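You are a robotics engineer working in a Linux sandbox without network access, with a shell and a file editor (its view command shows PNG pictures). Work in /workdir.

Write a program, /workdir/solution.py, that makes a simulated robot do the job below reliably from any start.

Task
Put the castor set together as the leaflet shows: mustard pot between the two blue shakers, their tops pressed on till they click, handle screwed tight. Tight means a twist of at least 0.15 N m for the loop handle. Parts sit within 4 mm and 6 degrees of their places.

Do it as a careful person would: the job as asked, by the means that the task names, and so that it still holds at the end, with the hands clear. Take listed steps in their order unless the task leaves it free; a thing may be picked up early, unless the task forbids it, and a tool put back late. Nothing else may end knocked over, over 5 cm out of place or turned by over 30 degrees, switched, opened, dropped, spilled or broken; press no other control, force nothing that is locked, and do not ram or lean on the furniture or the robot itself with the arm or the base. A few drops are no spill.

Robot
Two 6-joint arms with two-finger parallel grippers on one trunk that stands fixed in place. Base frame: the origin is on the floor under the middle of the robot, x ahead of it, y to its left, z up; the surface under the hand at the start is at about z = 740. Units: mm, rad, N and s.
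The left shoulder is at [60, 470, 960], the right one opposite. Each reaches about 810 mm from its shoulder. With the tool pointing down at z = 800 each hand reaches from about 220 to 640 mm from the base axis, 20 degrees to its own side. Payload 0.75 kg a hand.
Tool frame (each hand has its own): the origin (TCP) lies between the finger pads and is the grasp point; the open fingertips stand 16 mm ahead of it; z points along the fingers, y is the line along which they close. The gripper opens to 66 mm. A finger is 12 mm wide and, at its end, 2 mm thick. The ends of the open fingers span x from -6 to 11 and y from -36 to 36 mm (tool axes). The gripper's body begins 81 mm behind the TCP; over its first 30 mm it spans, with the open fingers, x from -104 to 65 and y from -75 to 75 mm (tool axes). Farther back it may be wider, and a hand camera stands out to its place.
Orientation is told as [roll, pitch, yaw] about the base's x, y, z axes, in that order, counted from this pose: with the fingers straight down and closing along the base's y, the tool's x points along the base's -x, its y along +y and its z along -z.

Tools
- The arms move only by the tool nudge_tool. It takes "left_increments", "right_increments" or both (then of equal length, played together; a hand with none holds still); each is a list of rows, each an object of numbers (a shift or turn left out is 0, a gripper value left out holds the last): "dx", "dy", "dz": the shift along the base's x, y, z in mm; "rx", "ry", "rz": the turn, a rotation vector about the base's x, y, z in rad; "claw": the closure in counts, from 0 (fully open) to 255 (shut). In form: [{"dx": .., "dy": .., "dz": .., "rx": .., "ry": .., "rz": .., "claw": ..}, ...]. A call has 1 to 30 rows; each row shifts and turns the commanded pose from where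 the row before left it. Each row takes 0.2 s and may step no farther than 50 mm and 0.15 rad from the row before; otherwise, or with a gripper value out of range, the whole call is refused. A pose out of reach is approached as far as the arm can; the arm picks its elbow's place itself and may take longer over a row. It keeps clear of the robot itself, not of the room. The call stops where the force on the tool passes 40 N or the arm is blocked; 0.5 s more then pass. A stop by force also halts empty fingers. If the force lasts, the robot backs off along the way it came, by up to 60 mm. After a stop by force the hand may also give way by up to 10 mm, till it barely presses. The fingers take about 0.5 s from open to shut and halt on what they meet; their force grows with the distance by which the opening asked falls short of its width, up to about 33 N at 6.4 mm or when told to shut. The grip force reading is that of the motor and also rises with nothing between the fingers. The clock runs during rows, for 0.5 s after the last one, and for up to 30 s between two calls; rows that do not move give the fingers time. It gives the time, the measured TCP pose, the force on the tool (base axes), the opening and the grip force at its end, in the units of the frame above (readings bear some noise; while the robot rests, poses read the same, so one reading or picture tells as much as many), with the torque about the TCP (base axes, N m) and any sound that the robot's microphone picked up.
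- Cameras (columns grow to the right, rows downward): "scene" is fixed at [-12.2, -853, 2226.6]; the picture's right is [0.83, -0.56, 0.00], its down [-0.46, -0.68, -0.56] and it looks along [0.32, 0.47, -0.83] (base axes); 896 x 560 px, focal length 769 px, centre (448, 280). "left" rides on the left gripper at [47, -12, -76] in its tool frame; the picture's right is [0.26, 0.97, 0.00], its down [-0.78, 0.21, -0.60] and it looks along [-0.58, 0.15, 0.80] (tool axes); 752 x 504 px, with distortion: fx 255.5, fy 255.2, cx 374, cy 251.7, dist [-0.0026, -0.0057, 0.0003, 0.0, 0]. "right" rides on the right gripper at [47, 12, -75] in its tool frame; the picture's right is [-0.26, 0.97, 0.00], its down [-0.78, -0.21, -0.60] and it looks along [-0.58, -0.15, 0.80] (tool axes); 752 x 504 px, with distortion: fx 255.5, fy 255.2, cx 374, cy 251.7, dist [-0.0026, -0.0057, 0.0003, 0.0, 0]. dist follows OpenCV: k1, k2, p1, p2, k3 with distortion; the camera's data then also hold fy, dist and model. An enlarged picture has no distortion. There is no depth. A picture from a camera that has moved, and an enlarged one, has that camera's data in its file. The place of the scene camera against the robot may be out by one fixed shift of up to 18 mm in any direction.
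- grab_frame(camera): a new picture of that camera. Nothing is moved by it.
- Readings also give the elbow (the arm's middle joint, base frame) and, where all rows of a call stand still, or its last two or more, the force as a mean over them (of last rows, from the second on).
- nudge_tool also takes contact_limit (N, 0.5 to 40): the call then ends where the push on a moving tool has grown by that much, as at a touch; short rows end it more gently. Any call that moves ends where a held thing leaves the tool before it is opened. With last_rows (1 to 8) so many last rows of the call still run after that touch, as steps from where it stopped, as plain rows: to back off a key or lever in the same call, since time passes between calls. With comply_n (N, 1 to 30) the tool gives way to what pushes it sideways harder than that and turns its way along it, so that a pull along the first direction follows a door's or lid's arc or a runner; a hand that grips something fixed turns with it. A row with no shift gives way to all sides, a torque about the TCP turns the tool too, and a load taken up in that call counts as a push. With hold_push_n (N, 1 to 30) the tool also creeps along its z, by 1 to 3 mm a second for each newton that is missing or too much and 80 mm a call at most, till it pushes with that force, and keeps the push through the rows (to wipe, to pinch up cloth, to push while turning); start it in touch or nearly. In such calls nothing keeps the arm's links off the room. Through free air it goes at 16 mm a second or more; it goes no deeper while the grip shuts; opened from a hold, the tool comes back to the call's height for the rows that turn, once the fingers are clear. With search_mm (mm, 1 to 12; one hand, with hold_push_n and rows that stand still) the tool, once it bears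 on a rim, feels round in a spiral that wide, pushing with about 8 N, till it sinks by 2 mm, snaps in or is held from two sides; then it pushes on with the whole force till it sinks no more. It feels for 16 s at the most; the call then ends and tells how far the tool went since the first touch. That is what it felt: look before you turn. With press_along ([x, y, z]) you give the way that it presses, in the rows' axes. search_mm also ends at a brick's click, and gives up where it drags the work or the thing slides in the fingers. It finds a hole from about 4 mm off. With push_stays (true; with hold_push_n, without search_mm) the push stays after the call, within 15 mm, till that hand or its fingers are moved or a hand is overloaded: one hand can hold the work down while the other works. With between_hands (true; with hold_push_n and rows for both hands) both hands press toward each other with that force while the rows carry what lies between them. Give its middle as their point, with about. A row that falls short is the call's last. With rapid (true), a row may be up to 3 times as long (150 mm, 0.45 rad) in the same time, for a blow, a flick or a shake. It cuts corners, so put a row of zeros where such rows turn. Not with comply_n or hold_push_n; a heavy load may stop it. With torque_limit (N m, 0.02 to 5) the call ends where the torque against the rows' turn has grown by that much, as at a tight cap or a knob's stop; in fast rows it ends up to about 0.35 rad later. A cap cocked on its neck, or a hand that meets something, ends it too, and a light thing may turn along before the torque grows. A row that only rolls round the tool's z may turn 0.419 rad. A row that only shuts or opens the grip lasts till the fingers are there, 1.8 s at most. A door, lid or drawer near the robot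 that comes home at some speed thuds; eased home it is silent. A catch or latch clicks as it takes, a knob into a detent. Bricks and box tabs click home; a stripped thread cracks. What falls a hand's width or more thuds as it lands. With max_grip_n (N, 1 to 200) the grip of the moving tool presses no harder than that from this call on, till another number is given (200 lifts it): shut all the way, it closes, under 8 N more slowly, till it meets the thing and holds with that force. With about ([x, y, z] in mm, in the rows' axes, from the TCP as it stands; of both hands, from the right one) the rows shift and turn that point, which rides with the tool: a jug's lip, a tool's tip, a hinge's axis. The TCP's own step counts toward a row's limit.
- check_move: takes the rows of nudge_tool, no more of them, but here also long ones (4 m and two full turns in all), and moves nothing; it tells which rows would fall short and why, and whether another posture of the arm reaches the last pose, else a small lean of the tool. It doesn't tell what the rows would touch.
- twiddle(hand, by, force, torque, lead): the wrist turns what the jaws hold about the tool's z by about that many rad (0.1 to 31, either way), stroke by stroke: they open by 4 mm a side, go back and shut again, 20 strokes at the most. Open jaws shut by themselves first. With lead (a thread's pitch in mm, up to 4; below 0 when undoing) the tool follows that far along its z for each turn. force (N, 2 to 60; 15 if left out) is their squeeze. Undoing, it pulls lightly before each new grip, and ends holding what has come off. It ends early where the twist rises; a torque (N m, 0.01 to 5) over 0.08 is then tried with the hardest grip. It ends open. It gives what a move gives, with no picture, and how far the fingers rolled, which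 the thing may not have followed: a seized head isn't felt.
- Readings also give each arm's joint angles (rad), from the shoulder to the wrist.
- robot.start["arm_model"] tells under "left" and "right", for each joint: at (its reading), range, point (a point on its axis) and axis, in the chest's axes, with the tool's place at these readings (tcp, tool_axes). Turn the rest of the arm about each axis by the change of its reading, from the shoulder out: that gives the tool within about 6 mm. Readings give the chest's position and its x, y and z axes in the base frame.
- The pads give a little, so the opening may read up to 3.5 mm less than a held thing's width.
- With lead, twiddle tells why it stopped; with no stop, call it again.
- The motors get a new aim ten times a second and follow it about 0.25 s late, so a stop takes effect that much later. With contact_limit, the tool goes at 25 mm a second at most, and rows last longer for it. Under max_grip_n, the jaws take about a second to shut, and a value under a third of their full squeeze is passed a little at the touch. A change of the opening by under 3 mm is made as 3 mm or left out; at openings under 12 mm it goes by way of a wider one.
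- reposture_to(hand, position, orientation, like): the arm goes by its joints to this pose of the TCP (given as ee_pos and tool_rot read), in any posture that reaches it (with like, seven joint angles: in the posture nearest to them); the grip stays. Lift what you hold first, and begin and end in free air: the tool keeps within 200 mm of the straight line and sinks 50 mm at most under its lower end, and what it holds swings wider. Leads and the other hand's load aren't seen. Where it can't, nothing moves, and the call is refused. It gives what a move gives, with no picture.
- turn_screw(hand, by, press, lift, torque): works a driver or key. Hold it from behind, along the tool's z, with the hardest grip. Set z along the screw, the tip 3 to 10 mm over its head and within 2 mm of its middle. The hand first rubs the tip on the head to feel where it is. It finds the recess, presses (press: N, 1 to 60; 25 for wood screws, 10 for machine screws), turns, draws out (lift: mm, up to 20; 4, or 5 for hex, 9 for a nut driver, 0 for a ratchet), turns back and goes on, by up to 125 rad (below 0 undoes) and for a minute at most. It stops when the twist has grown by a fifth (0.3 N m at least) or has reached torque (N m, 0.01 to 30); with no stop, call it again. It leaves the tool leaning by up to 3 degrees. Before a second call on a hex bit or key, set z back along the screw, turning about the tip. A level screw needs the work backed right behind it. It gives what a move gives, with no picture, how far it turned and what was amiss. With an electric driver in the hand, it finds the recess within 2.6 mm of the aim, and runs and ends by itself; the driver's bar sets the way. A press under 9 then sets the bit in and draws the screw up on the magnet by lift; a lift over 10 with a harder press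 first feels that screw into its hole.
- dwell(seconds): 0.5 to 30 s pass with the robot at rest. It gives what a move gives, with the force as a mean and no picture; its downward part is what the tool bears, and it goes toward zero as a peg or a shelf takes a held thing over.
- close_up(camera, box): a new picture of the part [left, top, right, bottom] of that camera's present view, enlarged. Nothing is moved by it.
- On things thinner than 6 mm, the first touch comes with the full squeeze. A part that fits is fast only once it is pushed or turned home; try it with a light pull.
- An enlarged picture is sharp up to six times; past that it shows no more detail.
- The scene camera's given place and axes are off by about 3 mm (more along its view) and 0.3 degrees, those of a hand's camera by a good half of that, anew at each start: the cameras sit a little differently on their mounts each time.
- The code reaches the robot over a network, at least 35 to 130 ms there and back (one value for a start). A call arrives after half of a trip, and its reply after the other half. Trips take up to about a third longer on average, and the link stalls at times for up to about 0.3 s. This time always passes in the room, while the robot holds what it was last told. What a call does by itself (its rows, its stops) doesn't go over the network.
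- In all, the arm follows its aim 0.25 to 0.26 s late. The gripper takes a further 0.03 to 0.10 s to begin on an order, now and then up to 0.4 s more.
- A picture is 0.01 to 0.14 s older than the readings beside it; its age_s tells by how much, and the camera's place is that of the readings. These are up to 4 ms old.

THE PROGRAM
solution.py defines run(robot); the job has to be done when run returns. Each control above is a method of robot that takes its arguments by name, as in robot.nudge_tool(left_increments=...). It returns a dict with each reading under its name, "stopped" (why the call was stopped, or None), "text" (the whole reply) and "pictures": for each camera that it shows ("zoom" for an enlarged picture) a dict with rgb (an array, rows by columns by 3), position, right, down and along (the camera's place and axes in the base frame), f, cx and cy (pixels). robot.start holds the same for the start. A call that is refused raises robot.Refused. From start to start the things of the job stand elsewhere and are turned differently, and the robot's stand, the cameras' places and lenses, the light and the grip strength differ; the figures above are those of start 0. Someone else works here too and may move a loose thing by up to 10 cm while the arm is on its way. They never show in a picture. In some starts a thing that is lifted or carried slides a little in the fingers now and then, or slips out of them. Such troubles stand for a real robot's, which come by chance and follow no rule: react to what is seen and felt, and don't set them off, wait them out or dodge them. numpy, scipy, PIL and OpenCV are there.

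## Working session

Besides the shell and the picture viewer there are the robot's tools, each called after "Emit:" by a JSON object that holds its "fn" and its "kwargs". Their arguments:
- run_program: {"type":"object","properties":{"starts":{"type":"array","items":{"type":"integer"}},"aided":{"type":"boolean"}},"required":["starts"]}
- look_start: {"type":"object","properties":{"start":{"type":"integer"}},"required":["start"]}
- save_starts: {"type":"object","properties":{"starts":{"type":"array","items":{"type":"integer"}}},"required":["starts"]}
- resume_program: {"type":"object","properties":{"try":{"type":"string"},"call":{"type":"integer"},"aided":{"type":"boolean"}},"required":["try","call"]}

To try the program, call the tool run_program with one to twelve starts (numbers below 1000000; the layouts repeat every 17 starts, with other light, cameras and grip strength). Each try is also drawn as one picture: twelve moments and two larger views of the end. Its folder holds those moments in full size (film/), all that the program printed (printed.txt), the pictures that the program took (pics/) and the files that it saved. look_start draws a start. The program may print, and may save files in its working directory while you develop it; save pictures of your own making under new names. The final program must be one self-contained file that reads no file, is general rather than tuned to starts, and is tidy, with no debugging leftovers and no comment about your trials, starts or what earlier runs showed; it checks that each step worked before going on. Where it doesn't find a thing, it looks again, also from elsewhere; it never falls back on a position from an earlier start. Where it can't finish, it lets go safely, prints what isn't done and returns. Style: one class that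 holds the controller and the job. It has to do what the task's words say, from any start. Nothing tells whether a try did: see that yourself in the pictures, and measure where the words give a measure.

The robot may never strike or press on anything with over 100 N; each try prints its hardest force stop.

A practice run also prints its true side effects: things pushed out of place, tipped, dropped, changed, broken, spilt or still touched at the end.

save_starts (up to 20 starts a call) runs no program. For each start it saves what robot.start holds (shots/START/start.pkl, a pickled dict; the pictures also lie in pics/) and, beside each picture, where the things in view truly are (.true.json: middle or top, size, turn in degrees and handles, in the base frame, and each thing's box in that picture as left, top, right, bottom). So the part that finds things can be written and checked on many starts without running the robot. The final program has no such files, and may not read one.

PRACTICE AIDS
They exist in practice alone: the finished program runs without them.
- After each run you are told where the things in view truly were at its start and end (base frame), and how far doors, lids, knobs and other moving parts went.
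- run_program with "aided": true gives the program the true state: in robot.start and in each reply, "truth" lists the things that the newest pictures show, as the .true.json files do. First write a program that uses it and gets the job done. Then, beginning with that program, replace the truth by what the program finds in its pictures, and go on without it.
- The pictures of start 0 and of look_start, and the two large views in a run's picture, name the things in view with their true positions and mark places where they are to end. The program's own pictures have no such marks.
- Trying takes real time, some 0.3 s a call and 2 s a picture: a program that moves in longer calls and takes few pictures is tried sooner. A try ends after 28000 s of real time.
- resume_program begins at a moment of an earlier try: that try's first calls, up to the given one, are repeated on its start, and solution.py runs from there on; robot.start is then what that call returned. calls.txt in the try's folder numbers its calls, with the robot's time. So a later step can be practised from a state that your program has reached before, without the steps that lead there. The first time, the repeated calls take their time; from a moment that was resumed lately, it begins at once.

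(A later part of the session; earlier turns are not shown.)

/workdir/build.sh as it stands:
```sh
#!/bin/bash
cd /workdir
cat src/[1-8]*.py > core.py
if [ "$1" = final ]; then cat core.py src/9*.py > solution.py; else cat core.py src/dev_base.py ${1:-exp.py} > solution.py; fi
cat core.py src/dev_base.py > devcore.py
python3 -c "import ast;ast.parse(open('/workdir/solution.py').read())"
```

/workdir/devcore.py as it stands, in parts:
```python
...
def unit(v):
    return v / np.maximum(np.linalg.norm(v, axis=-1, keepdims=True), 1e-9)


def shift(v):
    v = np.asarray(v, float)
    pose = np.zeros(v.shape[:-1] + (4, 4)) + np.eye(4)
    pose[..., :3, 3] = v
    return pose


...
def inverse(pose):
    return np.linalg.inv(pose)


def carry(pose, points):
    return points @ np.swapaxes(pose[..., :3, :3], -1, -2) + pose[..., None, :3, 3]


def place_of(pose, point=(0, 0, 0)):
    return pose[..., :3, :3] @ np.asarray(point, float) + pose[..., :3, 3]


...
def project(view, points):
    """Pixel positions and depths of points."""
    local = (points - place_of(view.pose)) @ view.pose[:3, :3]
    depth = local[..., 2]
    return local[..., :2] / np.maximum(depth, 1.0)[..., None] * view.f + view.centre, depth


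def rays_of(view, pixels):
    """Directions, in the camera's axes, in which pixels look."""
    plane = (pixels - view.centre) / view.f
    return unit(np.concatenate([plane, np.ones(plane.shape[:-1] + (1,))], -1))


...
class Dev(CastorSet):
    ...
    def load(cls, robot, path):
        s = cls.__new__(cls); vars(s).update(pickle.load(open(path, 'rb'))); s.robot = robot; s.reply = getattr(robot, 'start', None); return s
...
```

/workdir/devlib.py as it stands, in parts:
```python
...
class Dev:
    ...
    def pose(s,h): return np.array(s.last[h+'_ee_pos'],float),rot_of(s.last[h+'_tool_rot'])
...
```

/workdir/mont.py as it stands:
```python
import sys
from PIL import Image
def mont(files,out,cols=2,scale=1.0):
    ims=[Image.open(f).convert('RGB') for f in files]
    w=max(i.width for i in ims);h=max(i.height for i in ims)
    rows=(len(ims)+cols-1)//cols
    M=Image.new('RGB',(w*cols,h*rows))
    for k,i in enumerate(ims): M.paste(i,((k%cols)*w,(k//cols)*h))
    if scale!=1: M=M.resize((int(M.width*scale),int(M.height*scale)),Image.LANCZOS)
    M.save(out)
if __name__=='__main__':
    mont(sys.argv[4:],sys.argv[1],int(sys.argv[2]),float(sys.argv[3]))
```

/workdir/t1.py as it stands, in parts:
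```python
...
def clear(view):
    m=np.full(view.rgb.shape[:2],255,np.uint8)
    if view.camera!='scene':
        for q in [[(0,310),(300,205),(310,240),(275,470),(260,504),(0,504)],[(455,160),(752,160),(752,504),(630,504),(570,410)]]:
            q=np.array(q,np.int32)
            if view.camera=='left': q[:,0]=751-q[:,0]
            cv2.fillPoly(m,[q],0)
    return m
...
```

View /workdir/v/a.png

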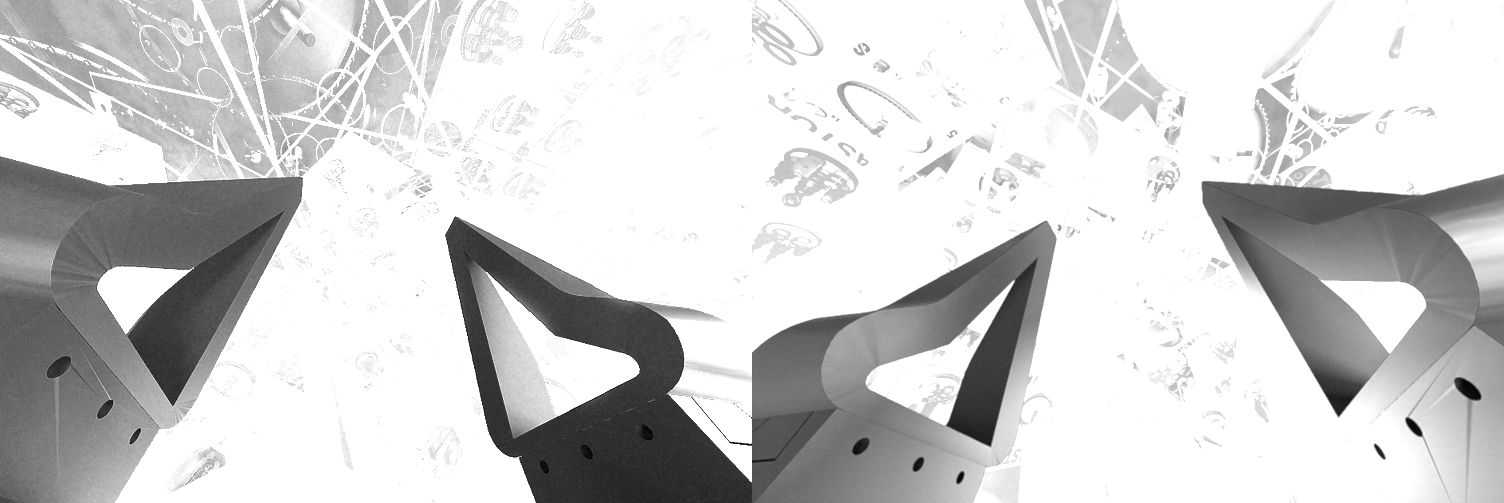

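```bash
cd /workdir; cat > t2.py <<'E'
from devcore import *
import glob,time
T=pickle.load(open('runs/007_start2/truth.pkl','rb'))
for t in T: print({k:v for k,v in t.items() if k not in('boxes','box')})
E
python3 t2.py; cat runs/007_start2/printed.txt | tail -40
```

```text
{'name': 'castor stand', 'centre': [469.0, -32.0, 787.0], 'size': [170.0, 170.0, 77.0], 'yaw': 11.0, 'tilt': 0, 'foot_top_z': [749.0, 826.0]}
{'name': 'ring frame', 'centre': [481.0, 180.0, 761.0], 'size': [154.0, 151.0, 24.0], 'yaw': -95.0, 'tilt': 0, 'foot_top_z': [749.0, 773.0]}
{'name': 'red cruet', 'centre': [588.0, -397.0, 795.0], 'size': [39.0, 39.0, 93.0], 'yaw': 62.0, 'tilt': 0, 'foot_top_z': [749.0, 842.0]}
{'name': 'glass stopper', 'centre': [647.0, -142.0, 769.0], 'size': [19.0, 19.0, 40.0], 'yaw': -109.0, 'tilt': 0, 'foot_top_z': [749.0, 789.0]}
{'name': 'red cruet', 'centre': [663.0, -284.0, 795.0], 'size': [39.0, 39.0, 93.0], 'yaw': -83.0, 'tilt': 0, 'foot_top_z': [749.0, 842.0]}
{'name': 'glass stopper', 'centre': [669.0, -219.0, 760.0], 'size': [19.0, 19.0, 40.0], 'yaw': -147.0, 'tilt': 0, 'foot_top_z': [740.0, 780.0]}
{'name': 'blue shaker', 'centre': [531.0, -178.0, 786.0], 'size': [39.0, 39.0, 74.0], 'yaw': -88.0, 'tilt': 0, 'foot_top_z': [749.0, 823.0]}
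{'name': 'blue shaker', 'centre': [533.0, -248.0, 786.0], 'size': [39.0, 39.0, 74.0], 'yaw': -88.0, 'tilt': 0, 'foot_top_z': [749.0, 823.0]}
{'name': 'yellow mustard pot', 'centre': [610.0, -326.0, 778.0], 'size': [39.0, 39.0, 58.0], 'yaw': -88.0, 'tilt': 0, 'foot_top_z': [749.0, 807.0]}
{'name': 'mustard lid', 'centre': [466.0, -354.0, 765.0], 'size': [38.0, 38.0, 32.0], 'yaw': -124.0, 'tilt': 0, 'foot_top_z': [749.0, 781.0]}
{'name': 'shaker top', 'centre': [461.0, -180.0, 760.0], 'size': [30.0, 29.0, 23.0], 'yaw': -88.0, 'tilt': 0, 'foot_top_z': [749.0, 772.0]}
{'name': 'shaker top', 'centre': [463.0, -250.0, 760.0], 'size': [30.0, 29.0, 23.0], 'yaw': -88.0, 'tilt': 0, 'foot_top_z': [749.0, 772.0]}
{'name': 'loop handle', 'centre': [517.0, 312.0, 805.0], 'size': [46.0, 22.0, 113.0], 'yaw': -88.0, 'tilt': 0, 'foot_top_z': [749.0, 862.0]}
{'name': 'purple felt board', 'centre': [527.0, -33.0, 752.0], 'size': [840.0, 260.0, 25.0], 'yaw': -88.0, 'tilt': 0, 'foot_top_z': [740.0, 765.0]}
1864 [array([-0.35,  0.12, -0.12,  0.85,  1.06,  2.74]), array([ 0.08, -0.44,  0.31, -0.39,  0.92,  3.66])]
checkpoint cal call 41
castor stand 46 1.34
castor stand 51 0.56
ring frame 57 1.39
ring frame 62 5.3
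red cruet 68 0.79
red cruet 73 2.01
glass stopper 78 0.28
glass stopper 83 1.66
red cruet 86 0.48
red cruet 91 1.55
glass stopper 96 2.97
glass stopper 99 0.59
blue shaker 104 0.94
blue shaker 109 1.56
blue shaker 113 0.52
blue shaker 118 0.8
yellow mustard pot 123 0.78
yellow mustard pot 128 0.5
mustard lid 133 1.19
mustard lid 138 0.82
shaker top 143 0.68
shaker top 146 0.55
shaker top 151 0.74
shaker top 156 0.92
loop handle 162 0.73
loop handle 167 1.6
checkpoint end call 168
```

```bash
cd /workdir; cat > t2.py <<'E'
from devcore import *
import sys
T=pickle.load(open('runs/007_start2/truth.pkl','rb'))
ims=[]
for n in map(int,sys.argv[1:]):
    v=pickle.load(open(f'runs/007_start2/views/{n:04d}.pkl','rb')); im=v.rgb.copy()
    for t in T[:-1]:
        c=np.array(t['centre']); r=t['size'][0]/2; a=np.linspace(0,2*np.pi,40)
        for z in t['foot_top_z']:
            uv,d=project(v,np.c_[c[0]+r*np.cos(a),c[1]+r*np.sin(a),z+0*a])
            if d.min()>10:
                for p in uv: cv2.circle(im,(int(p[0]),int(p[1])),1,(0,255,0),-1)
            uv,d=project(v,np.r_[c[:2],z])
            if d>10: cv2.circle(im,(int(uv[0]),int(uv[1])),3,(255,255,0),-1)
    cv2.putText(im,str(n),(5,25),0,.8,(255,255,255),2)
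    ims.append(cv2.resize(im,(640,429),interpolation=cv2.INTER_AREA))
cv2.imwrite('v/a.png',np.vstack([np.hstack(ims[i:i+3]) for i in range(0,len(ims),3)])[...,::-1])
E
python3 t2.py 46 51 57 62 162 167 68 73 78
```

```text
(no output)
```

View /workdir/v/a.png

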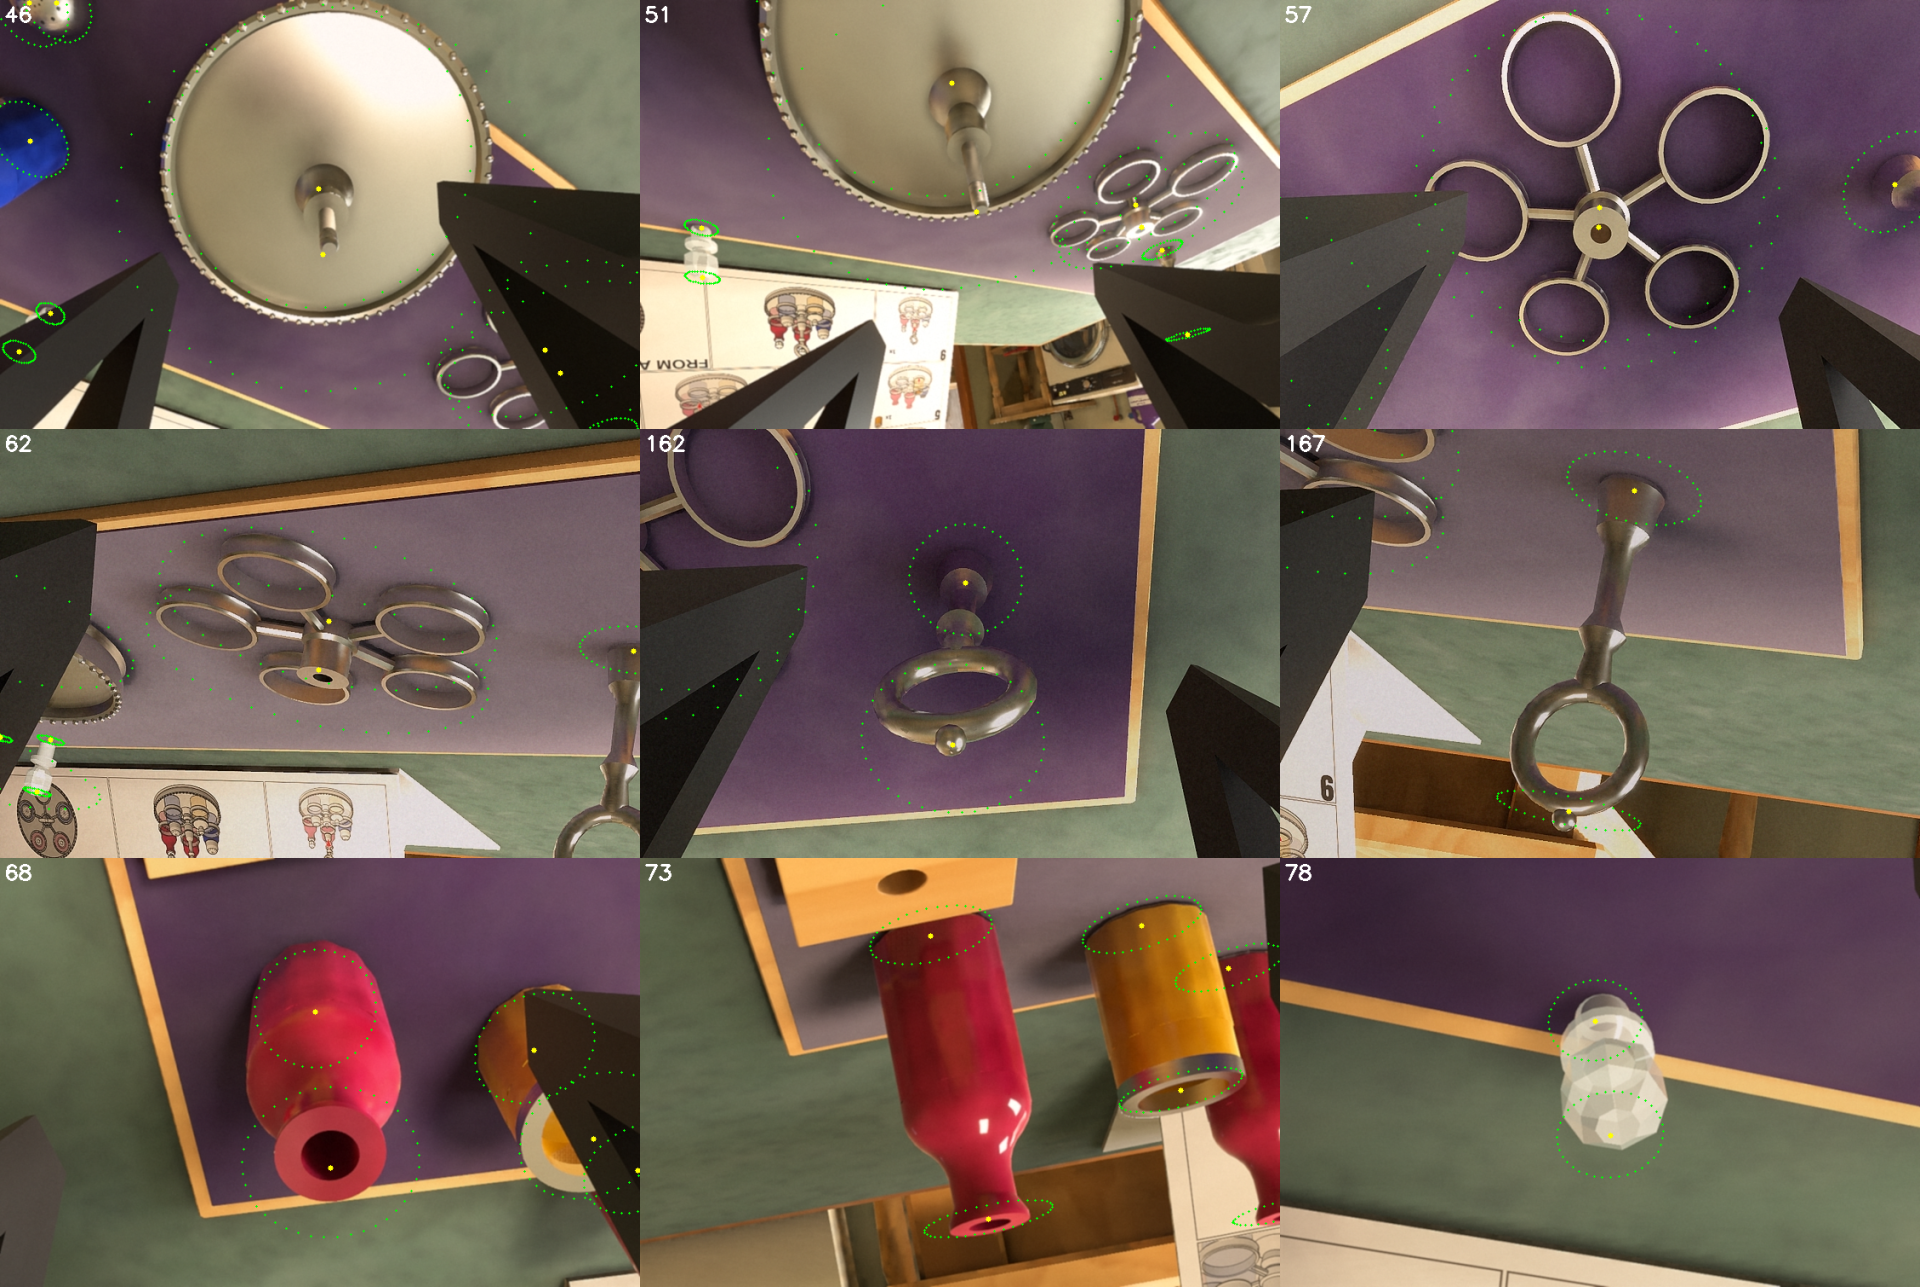

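```bash
cd /workdir
python3 t2.py 83 99 104 109 123 128 133 138 146
```

```text
(no output)
```

View /workdir/v/a.png

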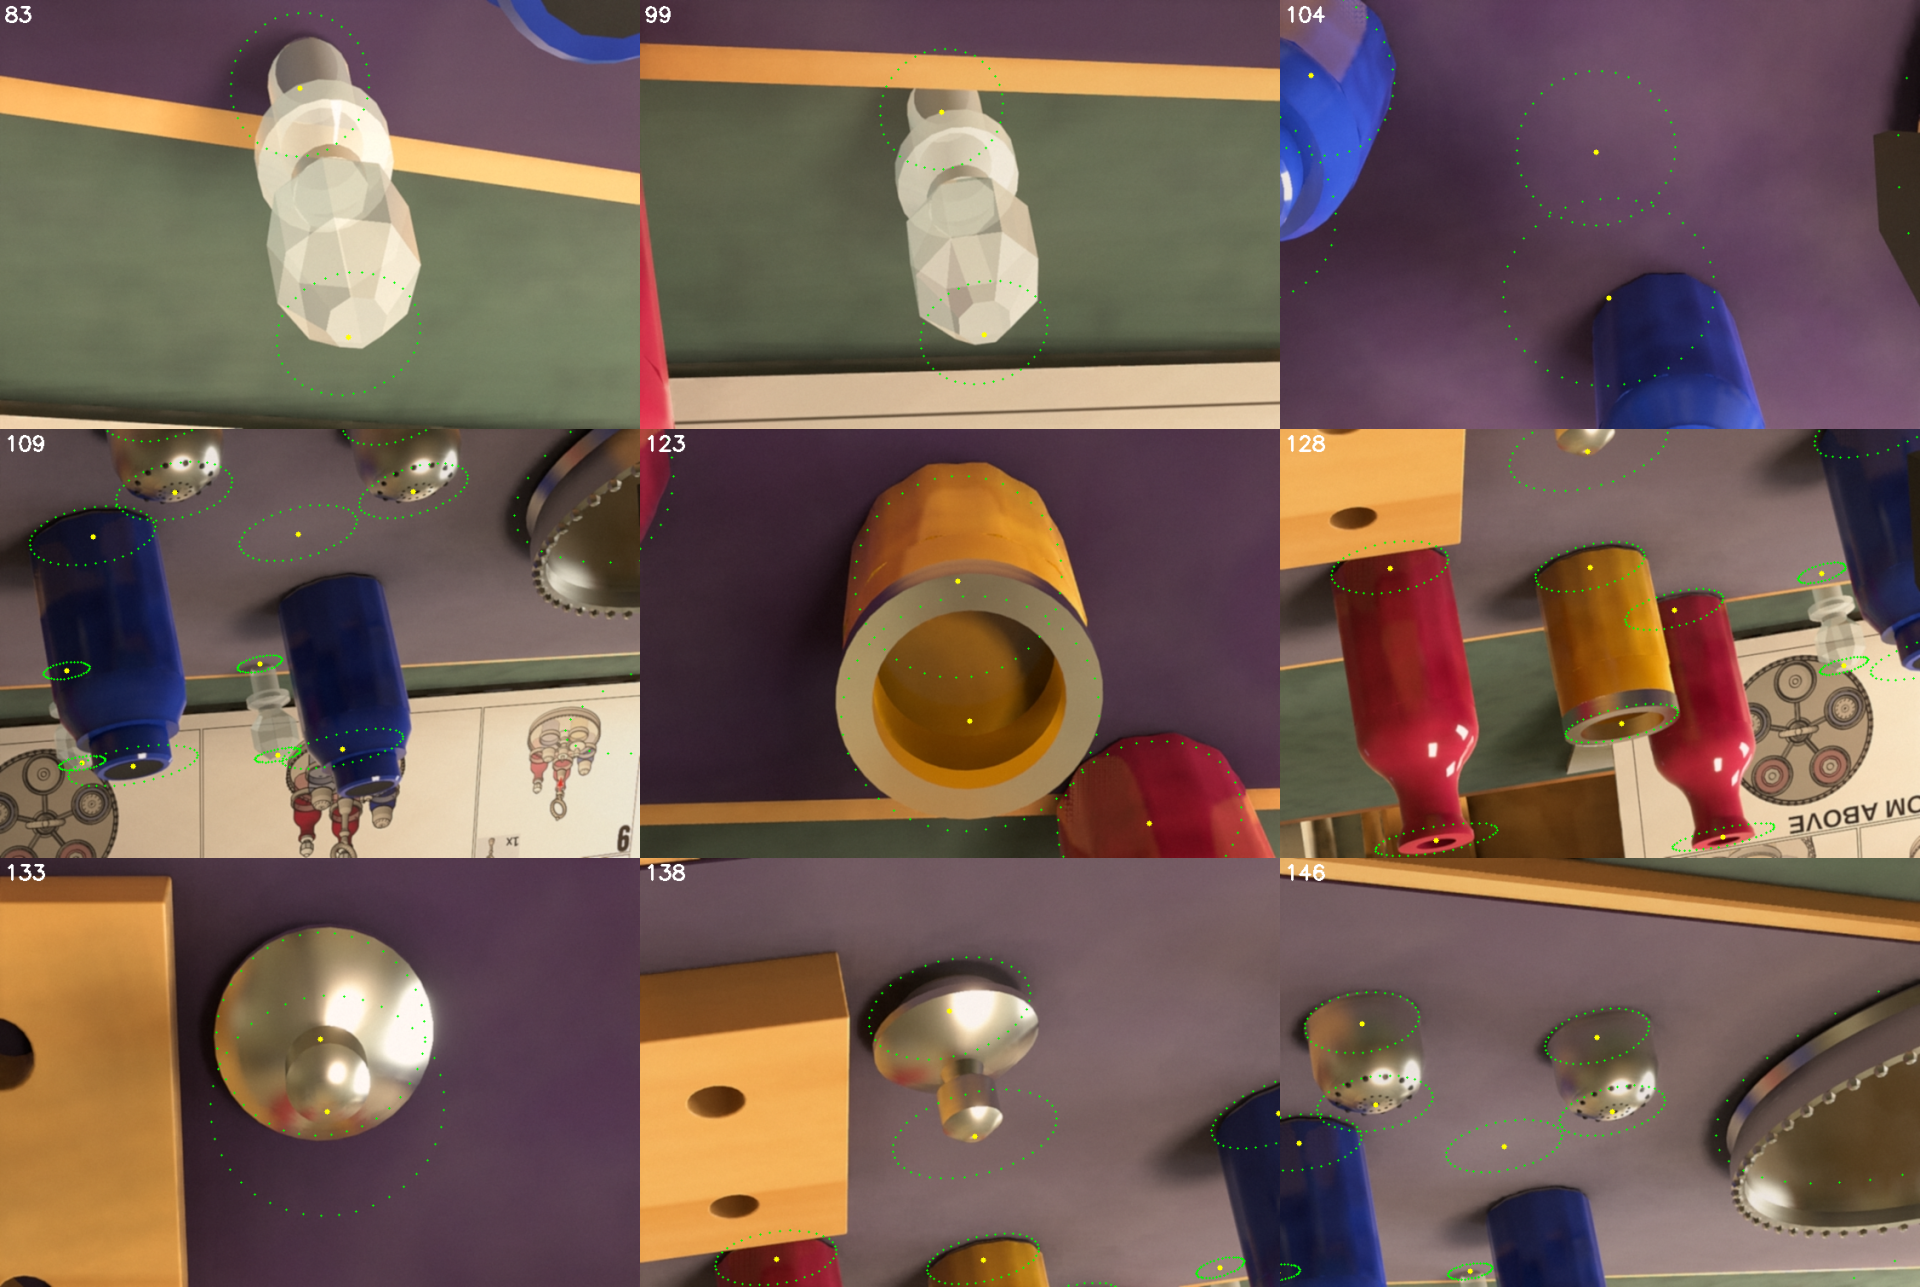

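```bash
cd /workdir; cat > t3.py <<'E'
import json,glob,numpy as np
for s in range(17):
    T={}
    for f in glob.glob(f'shots/{s}/pics/*.true.json'):
        d=json.load(open(f)); d=d['things'] if isinstance(d,dict) and 'things' in d else d
        for t in d: T[(t['name'],tuple(t['centre']))]=t
    b=[t for t in T.values() if 'board' in t['name']]; l=[t for t in T.values() if 'leaflet' in t['name']]
    b=b[0]; o=''
    if l:
        l=l[0]; a=np.radians(b['yaw']); R=np.array([[np.cos(a),np.sin(a)],[-np.sin(a),np.cos(a)]]); o=(R@(np.array(l['centre'][:2])-b['centre'][:2])).round(),l['size'],l['yaw'],l['tilt'],l['foot_top_z']
    print(s,b['name'],b['centre'],b['size'],b['yaw'],o,len(T))
E
python3 t3.py
```

```text
0 purple felt board [508.0, 17.0, 752.0] [840.0, 260.0, 25.0] -85.0  14
1 purple felt board [523.0, 58.0, 752.0] [840.0, 260.0, 25.0] -88.0  14
2 purple felt board [527.0, -33.0, 752.0] [840.0, 260.0, 25.0] -88.0  14
3 purple felt board [569.0, -44.0, 752.0] [840.0, 260.0, 25.0] -90.0  14
4 purple felt board [561.0, -10.0, 752.0] [840.0, 260.0, 25.0] -84.0  14
5 purple felt board [509.0, 13.0, 752.0] [840.0, 260.0, 25.0] -93.0  14
6 purple felt board [502.0, 107.0, 752.0] [840.0, 260.0, 25.0] -89.0  14
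7 purple felt board [534.0, 50.0, 752.0] [840.0, 260.0, 25.0] -90.0  14
8 purple felt board [532.0, -11.0, 752.0] [840.0, 260.0, 25.0] -89.0  14
9 purple felt board [545.0, 141.0, 752.0] [840.0, 260.0, 25.0] -88.0  14
10 purple felt board [523.0, 27.0, 752.0] [840.0, 260.0, 25.0] -89.0  14
11 purple felt board [541.0, 52.0, 752.0] [840.0, 260.0, 25.0] -89.0  14
12 purple felt board [544.0, 49.0, 752.0] [840.0, 260.0, 25.0] -91.0  14
13 purple felt board [516.0, -23.0, 752.0] [840.0, 260.0, 25.0] -86.0  14
14 purple felt board [541.0, 75.0, 752.0] [840.0, 260.0, 25.0] -94.0  14
15 purple felt board [551.0, -160.0, 752.0] [840.0, 260.0, 25.0] -91.0  14
16 purple felt board [487.0, -66.0, 752.0] [840.0, 260.0, 25.0] -86.0  14
```

```bash
cd /workdir; grep -l -i leaflet -r shots runs --include=* 2>/dev/null | head; python3 mont.py v/a.png 4 0.53 $(for s in 0 1 3 4 5 6 7 8 9 10 11 12 13 14 15 16; do ls shots/$s/pics/*scene.png; done)
```

```text
runs/007_start2/solution.py
```

View /workdir/v/a.png

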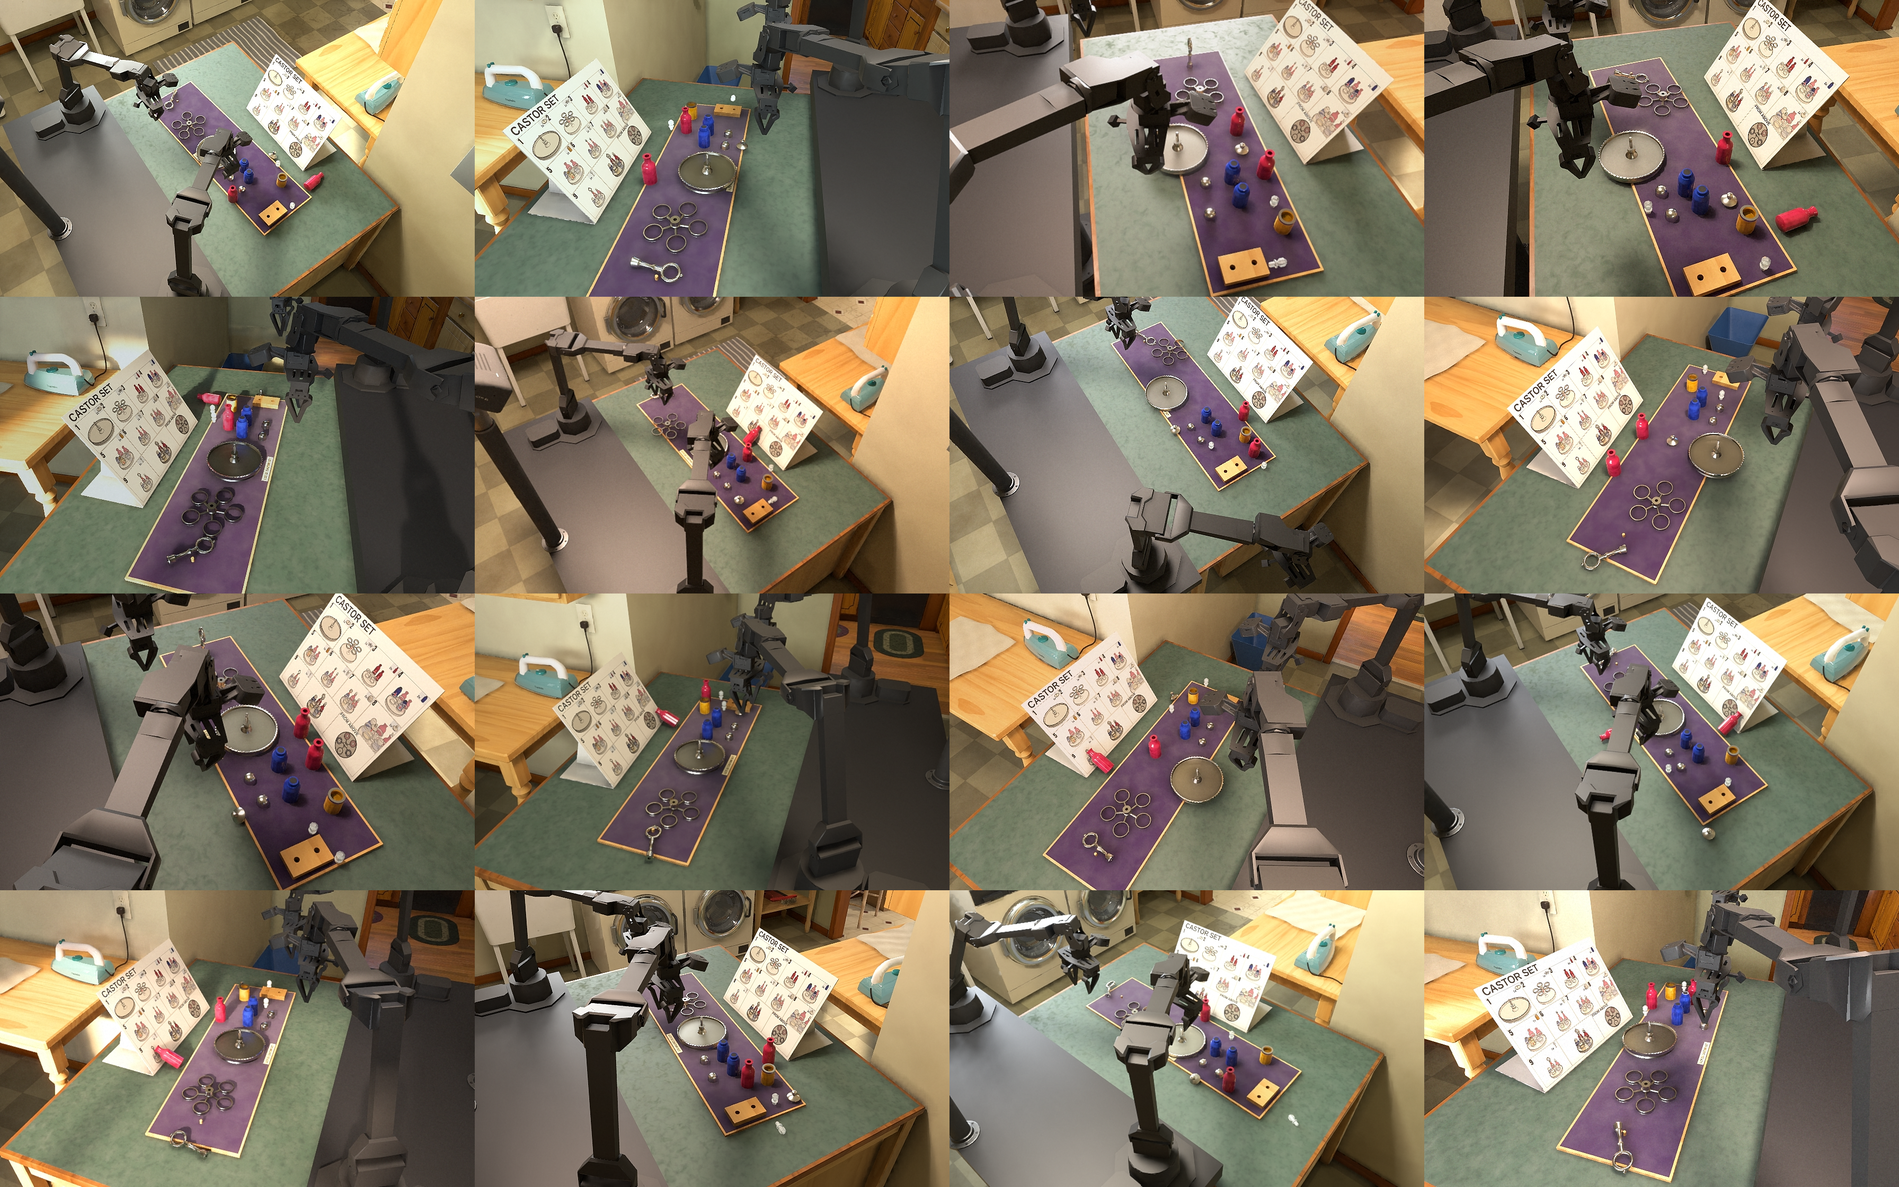

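```bash
cd /workdir; cat > src/35_solids.py <<'E'
# ---------------------------------------------------------------- solids

def lathe(profile, pose=np.eye(4)):
    """A solid of revolution about z. Its profile (r, z, r, z, ...) runs up on the outside."""
    corners = np.reshape(profile, (-1, 2)).astype(float)
    low, high = np.array([0, corners[:, 1].min() - 40]), corners.max(0) + 40
    mask = np.zeros(((high - low) * 4).astype(int)[::-1], np.uint8)
    cv2.fillPoly(mask, [np.round((corners - low) * 4).astype(np.int32)], 1)
    field = (cv2.distanceTransform(1 - mask, cv2.DIST_L2, 5) - cv2.distanceTransform(mask, cv2.DIST_L2, 5)) / 4

    outline = np.concatenate([np.linspace(a, b, int(np.linalg.norm(b - a) / 3) + 1, endpoint=False)
                              for a, b in zip(corners, np.roll(corners, -1, 0))])
    runs = np.roll(outline, -1, 0) - outline
    normals = unit(runs[:, ::-1] * [1, -1])
    before = np.roll(normals, 1, 0)
    count = int(np.clip(2.5 * corners[:, 0].max(), 24, 100))
    pitch = 2 * np.pi / count

    def swept(pairs, offset=0.0):
        angles = (np.arange(count)[:, None] + offset) * pitch
        r, z = pairs.T
        return np.stack([r * np.cos(angles), r * np.sin(angles), z + 0 * angles], -1).reshape(-1, 3)

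    radii = outline * [1, 0]
    rings = [swept(outline), swept(radii, 0.5) - swept(radii, -0.5), swept(before), swept(normals)]
    ribs = [swept(outline + runs / 2, 0.5), swept(runs, 0.5), swept(normals), swept(normals, 1)]
    sharp = np.r_[np.tile((before * normals).sum(1) < 0.8, count), np.zeros(len(ribs[0]), bool)]
    edges = np.stack([np.r_[ring, rib] for ring, rib in zip(rings, ribs)], 1)
    solid = np.hypot(*edges[:, 0, :2].T) > 0.1
    return placed(Record(field=field, low=low, edges=edges[solid], sharp=sharp[solid]), pose)


def block(size, pose=np.eye(4)):
    """A box about the origin."""
    half, edges = np.array(size) / 2, []
    for along, sign_a, sign_b in product(range(3), (-1, 1), (-1, 1)):
        run, a, b = np.roll(np.eye(3), -along, 0) * [[1], [sign_a], [sign_b]]
        count = int(np.clip(size[along] / 4, 1, 60))
        edges += [[(a + b + run * share) * half, run * size[along] / count, a, b]
                  for share in (2 * np.arange(count) + 1) / count - 1]
    return placed(Record(field=None, half=half, edges=np.array(edges), sharp=np.ones(len(edges), bool)), pose)


def placed(body, pose):
    """Moves a body's edges, each a point, its run and the normals of its two faces, to a pose."""
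    body.edges = body.edges @ pose[:3, :3].T
    body.edges[:, 0] += place_of(pose)
    body.inward = inverse(pose)
    return body


def solid_of(*bodies):
    edges = np.concatenate([body.edges for body in bodies])
    low, high = edges[:, 0].min(0), edges[:, 0].max(0)
    return Record(bodies=bodies, edges=edges, sharp=np.concatenate([body.sharp for body in bodies]),
                  low=low, high=high, middle=(low + high) / 2,
                  radius=np.linalg.norm(edges[:, 0] - (low + high) / 2, axis=1).max())


def distance_to(solid, points):
    """The distance of points, in the solid's own axes, from its surface; below zero inside."""
    distance = np.maximum(solid.low - points, points - solid.high).max(-1)
    near = distance < 30
    least = 30.0
    for body in solid.bodies:
        local = carry(body.inward, points[near])
        if body.field is None:
            beyond = np.abs(local) - body.half
            own = np.linalg.norm(np.maximum(beyond, 0), axis=1) + np.minimum(beyond.max(1), 0)
        else:
            cells = [(local[:, 2] - body.low[1]) * 4, np.hypot(local[:, 0], local[:, 1]) * 4]
            own = map_coordinates(body.field, cells, order=1, mode="nearest")
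        least = np.minimum(least, own)
    distance[near] = least
    return distance


def clearance(things, points):
    """The distance of points from the nearest of some things, up to 30 mm."""
    least = np.full(points.shape[:-1], 30.0)
    flat = points.reshape(-1, 3)
    low, high = flat.min(0), flat.max(0)
    for thing in things:
        middle = middle_of(thing)
        if np.maximum(low - middle, middle - high).max() < thing.solid.radius + 30:
            distance = distance_to(thing.solid, carry(inverse(thing.pose), flat))
            least = np.minimum(least, distance.reshape(least.shape))
    return least


def middle_of(thing):
    return place_of(thing.pose, thing.solid.middle)


def circle(r, z, radius, count=12):
    """The profile of a round wire."""
    angles = 2 * np.pi * np.arange(count) / count
    return np.c_[r + radius * np.cos(angles), z + radius * np.sin(angles)]


E
cat > src/45_fit.py <<'E'
# ---------------------------------------------------------------- fitting shapes to pictures

def visible_edges(view, thing, others=()):
    """Points on the edges of a thing that a picture shows, with the edges' normals and lengths."""
    solid = thing.solid
    eye = place_of(inverse(thing.pose), place_of(view.pose))
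    rays = eye - solid.edges[:, 0]
    facing = np.einsum("nij,nj->ni", solid.edges[:, 2:], rays) > 0
    chosen = (facing[:, 0] != facing[:, 1]) | (solid.sharp & facing[:, 0])
    points, rays = solid.edges[chosen, 0], unit(rays[chosen])
    normals = np.cross(solid.edges[chosen, 1], rays)
    lengths = np.linalg.norm(normals, axis=1)
    normals *= np.sign((normals * solid.edges[chosen, 2:].sum(1)).sum(1) + 1e-9)[:, None]
    outer = (facing[:, 0] != facing[:, 1])[chosen]
    seen = in_sight(view, carry(thing.pose, points))
    if seen.any():
        sight = points[seen, None] + rays[seen, None] * SIGHT_STEPS[:, None]
        free = distance_to(solid, sight).min(1) > -0.45
        sight = carry(thing.pose, sight.reshape(-1, 3)).reshape(sight.shape)
        seen[seen] = free & (clearance(others, sight).min(1) > -0.45)
    return Record(points=carry(thing.pose, points[seen]), lengths=lengths[seen], outer=outer[seen],
                  normals=unit(normals[seen]) @ thing.pose[:3, :3].T)


def in_sight(view, points):
    """Which points lie in the picture and are not hidden by the robot."""
    pixels, depth = project(view, points)
    inside = (depth > 20) & (pixels >= 0).all(-1) & (pixels < view.clear.shape[::-1]).all(-1)
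    columns, rows = (pixels[inside].astype(int)).T
    inside[inside] = view.clear[rows, columns] > 0
    return inside


def sample(image, pixels):
    pixels = pixels.astype("f4")
    return cv2.remap(image, pixels[..., 0], pixels[..., 1], cv2.INTER_LINEAR, borderMode=cv2.BORDER_REPLICATE)


def edge_response(view, edges, offsets):
    """How clearly the picture shows an edge at offsets (mm) from each expected one, from 0 to 1."""
    pixels, depth = project(view, edges.points)
    across = project(view, edges.points + 0.1 * edges.normals)[0] - pixels
    spots = pixels[:, None] + across[:, None] * 10 * offsets[:, None]
    along = unit(across)[:, ::-1] * [1, -1]
    slope_x, slope_y = (sample(slope, spots) for slope in view.slopes)
    dx, dy = unit(across).T[..., None, None]
    square = ((slope_x * dx + slope_y * dy) ** 2).sum(-1)
    total = (slope_x ** 2 + slope_y ** 2).sum(-1) + 1e-9
    return (square / total) ** 4 * sample(view.ridges, spots)


def prepare_edges(view):
    """The colour slopes of a picture, and the ridges where they peak."""
    image = cv2.GaussianBlur(np.sqrt(view.rgb.astype("f4") + 8), (0, 0), 1.1)
    view.slopes = [cv2.Sobel(image, -1, 1, 0), cv2.Sobel(image, -1, 0, 1)]
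    slope_x, slope_y = view.slopes
    xx, yy, xy = (slope_x ** 2).sum(-1), (slope_y ** 2).sum(-1), (slope_x * slope_y).sum(-1)
    strength, view.angles = np.sqrt(xx + yy), 0.5 * np.arctan2(2 * xy, xx - yy)
    grid = np.dstack(np.meshgrid(*map(np.arange, strength.shape[::-1])))
    across = 1.5 * np.dstack([np.cos(view.angles), np.sin(view.angles)])
    beside = np.maximum(sample(strength, grid + across), sample(strength, grid - across))
    floor = 3 * np.percentile(strength[view.clear > 0], 35)
    view.ridges = ((strength > beside) * strength ** 2 / (strength ** 2 + floor ** 2)).astype("f4")
    return view


E
cat > src/40_parts.py <<'E'
SIGHT_STEPS = np.r_[np.arange(1.5, 30, 1.5), np.arange(30, 200, 4.0)]

E
cat > viz.py <<'E'
from devcore import *
import glob
def lv(run,n):
    v=pickle.load(open(glob.glob(f'runs/{run}*/views/{n:04d}.pkl')[0],'rb'))
    v.clear=np.full(v.rgb.shape[:2],255,np.uint8); return v
def draw(v,things,others=(),im=None,k=1,col=(0,255,0)):
    im=cv2.resize(v.rgb,None,fx=k,fy=k,interpolation=cv2.INTER_CUBIC) if im is None else im
    for t in things:
        e=visible_edges(v,t,[o for o in list(others)+list(things) if o is not t])
        for p in (project(v,e.points)[0]+.5)*k-.5: cv2.circle(im,(int(p[0]*16),int(p[1]*16)),14,col,-1,cv2.LINE_AA,4)
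    return im
def sheet(ims,cols,w,out='v/a.png',h=None):
    h=h or int(w*ims[0].shape[0]/ims[0].shape[1]); ims=[cv2.resize(i,(w,h),interpolation=cv2.INTER_AREA) for i in ims]
    ims+=[np.zeros_like(ims[0])]*(-len(ims)%cols)
    cv2.imwrite(out,np.vstack([np.hstack(ims[i:i+cols]) for i in range(0,len(ims),cols)])[...,::-1])
def crop(v,c,half,size=400):
    """virtual camera looking at c, upright, half-width in mm"""
    eye=place_of(v.pose); z=unit(c-eye); x=unit(np.cross(z,Z)) if abs(z[2])<.98 else unit(np.cross(z,X)); y=np.cross(z,x)
    P=shift(eye); P[:3,:3]=np.c_[x,y,z]; f=np.linalg.norm(c-eye)*size/2/half
    w=Record(pose=P,f=f,centre=np.array([size/2-.5]*2),camera=v.camera)
    g=np.dstack(np.meshgrid(np.arange(size),np.arange(size))); pix,_=project(v,eye+100*rays_of(w,g)@P[:3,:3].T); pix=pix.astype('f4')
    w.rgb=cv2.remap(v.rgb,pix[...,0],pix[...,1],cv2.INTER_CUBIC); w.clear=cv2.remap(v.clear,pix[...,0],pix[...,1],cv2.INTER_NEAREST); return w
E
./build.sh; cat > t4.py <<'E'
from viz import *
ims=[]
for n in (46,62,167,83,146,138):
    v=prepare_edges(lv('007',n)); ims.append(np.dstack([(v.ridges*255).astype('u1')]*3))
sheet(ims,3,640)
E
python3 t4.py
```

```text
(no output)
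```

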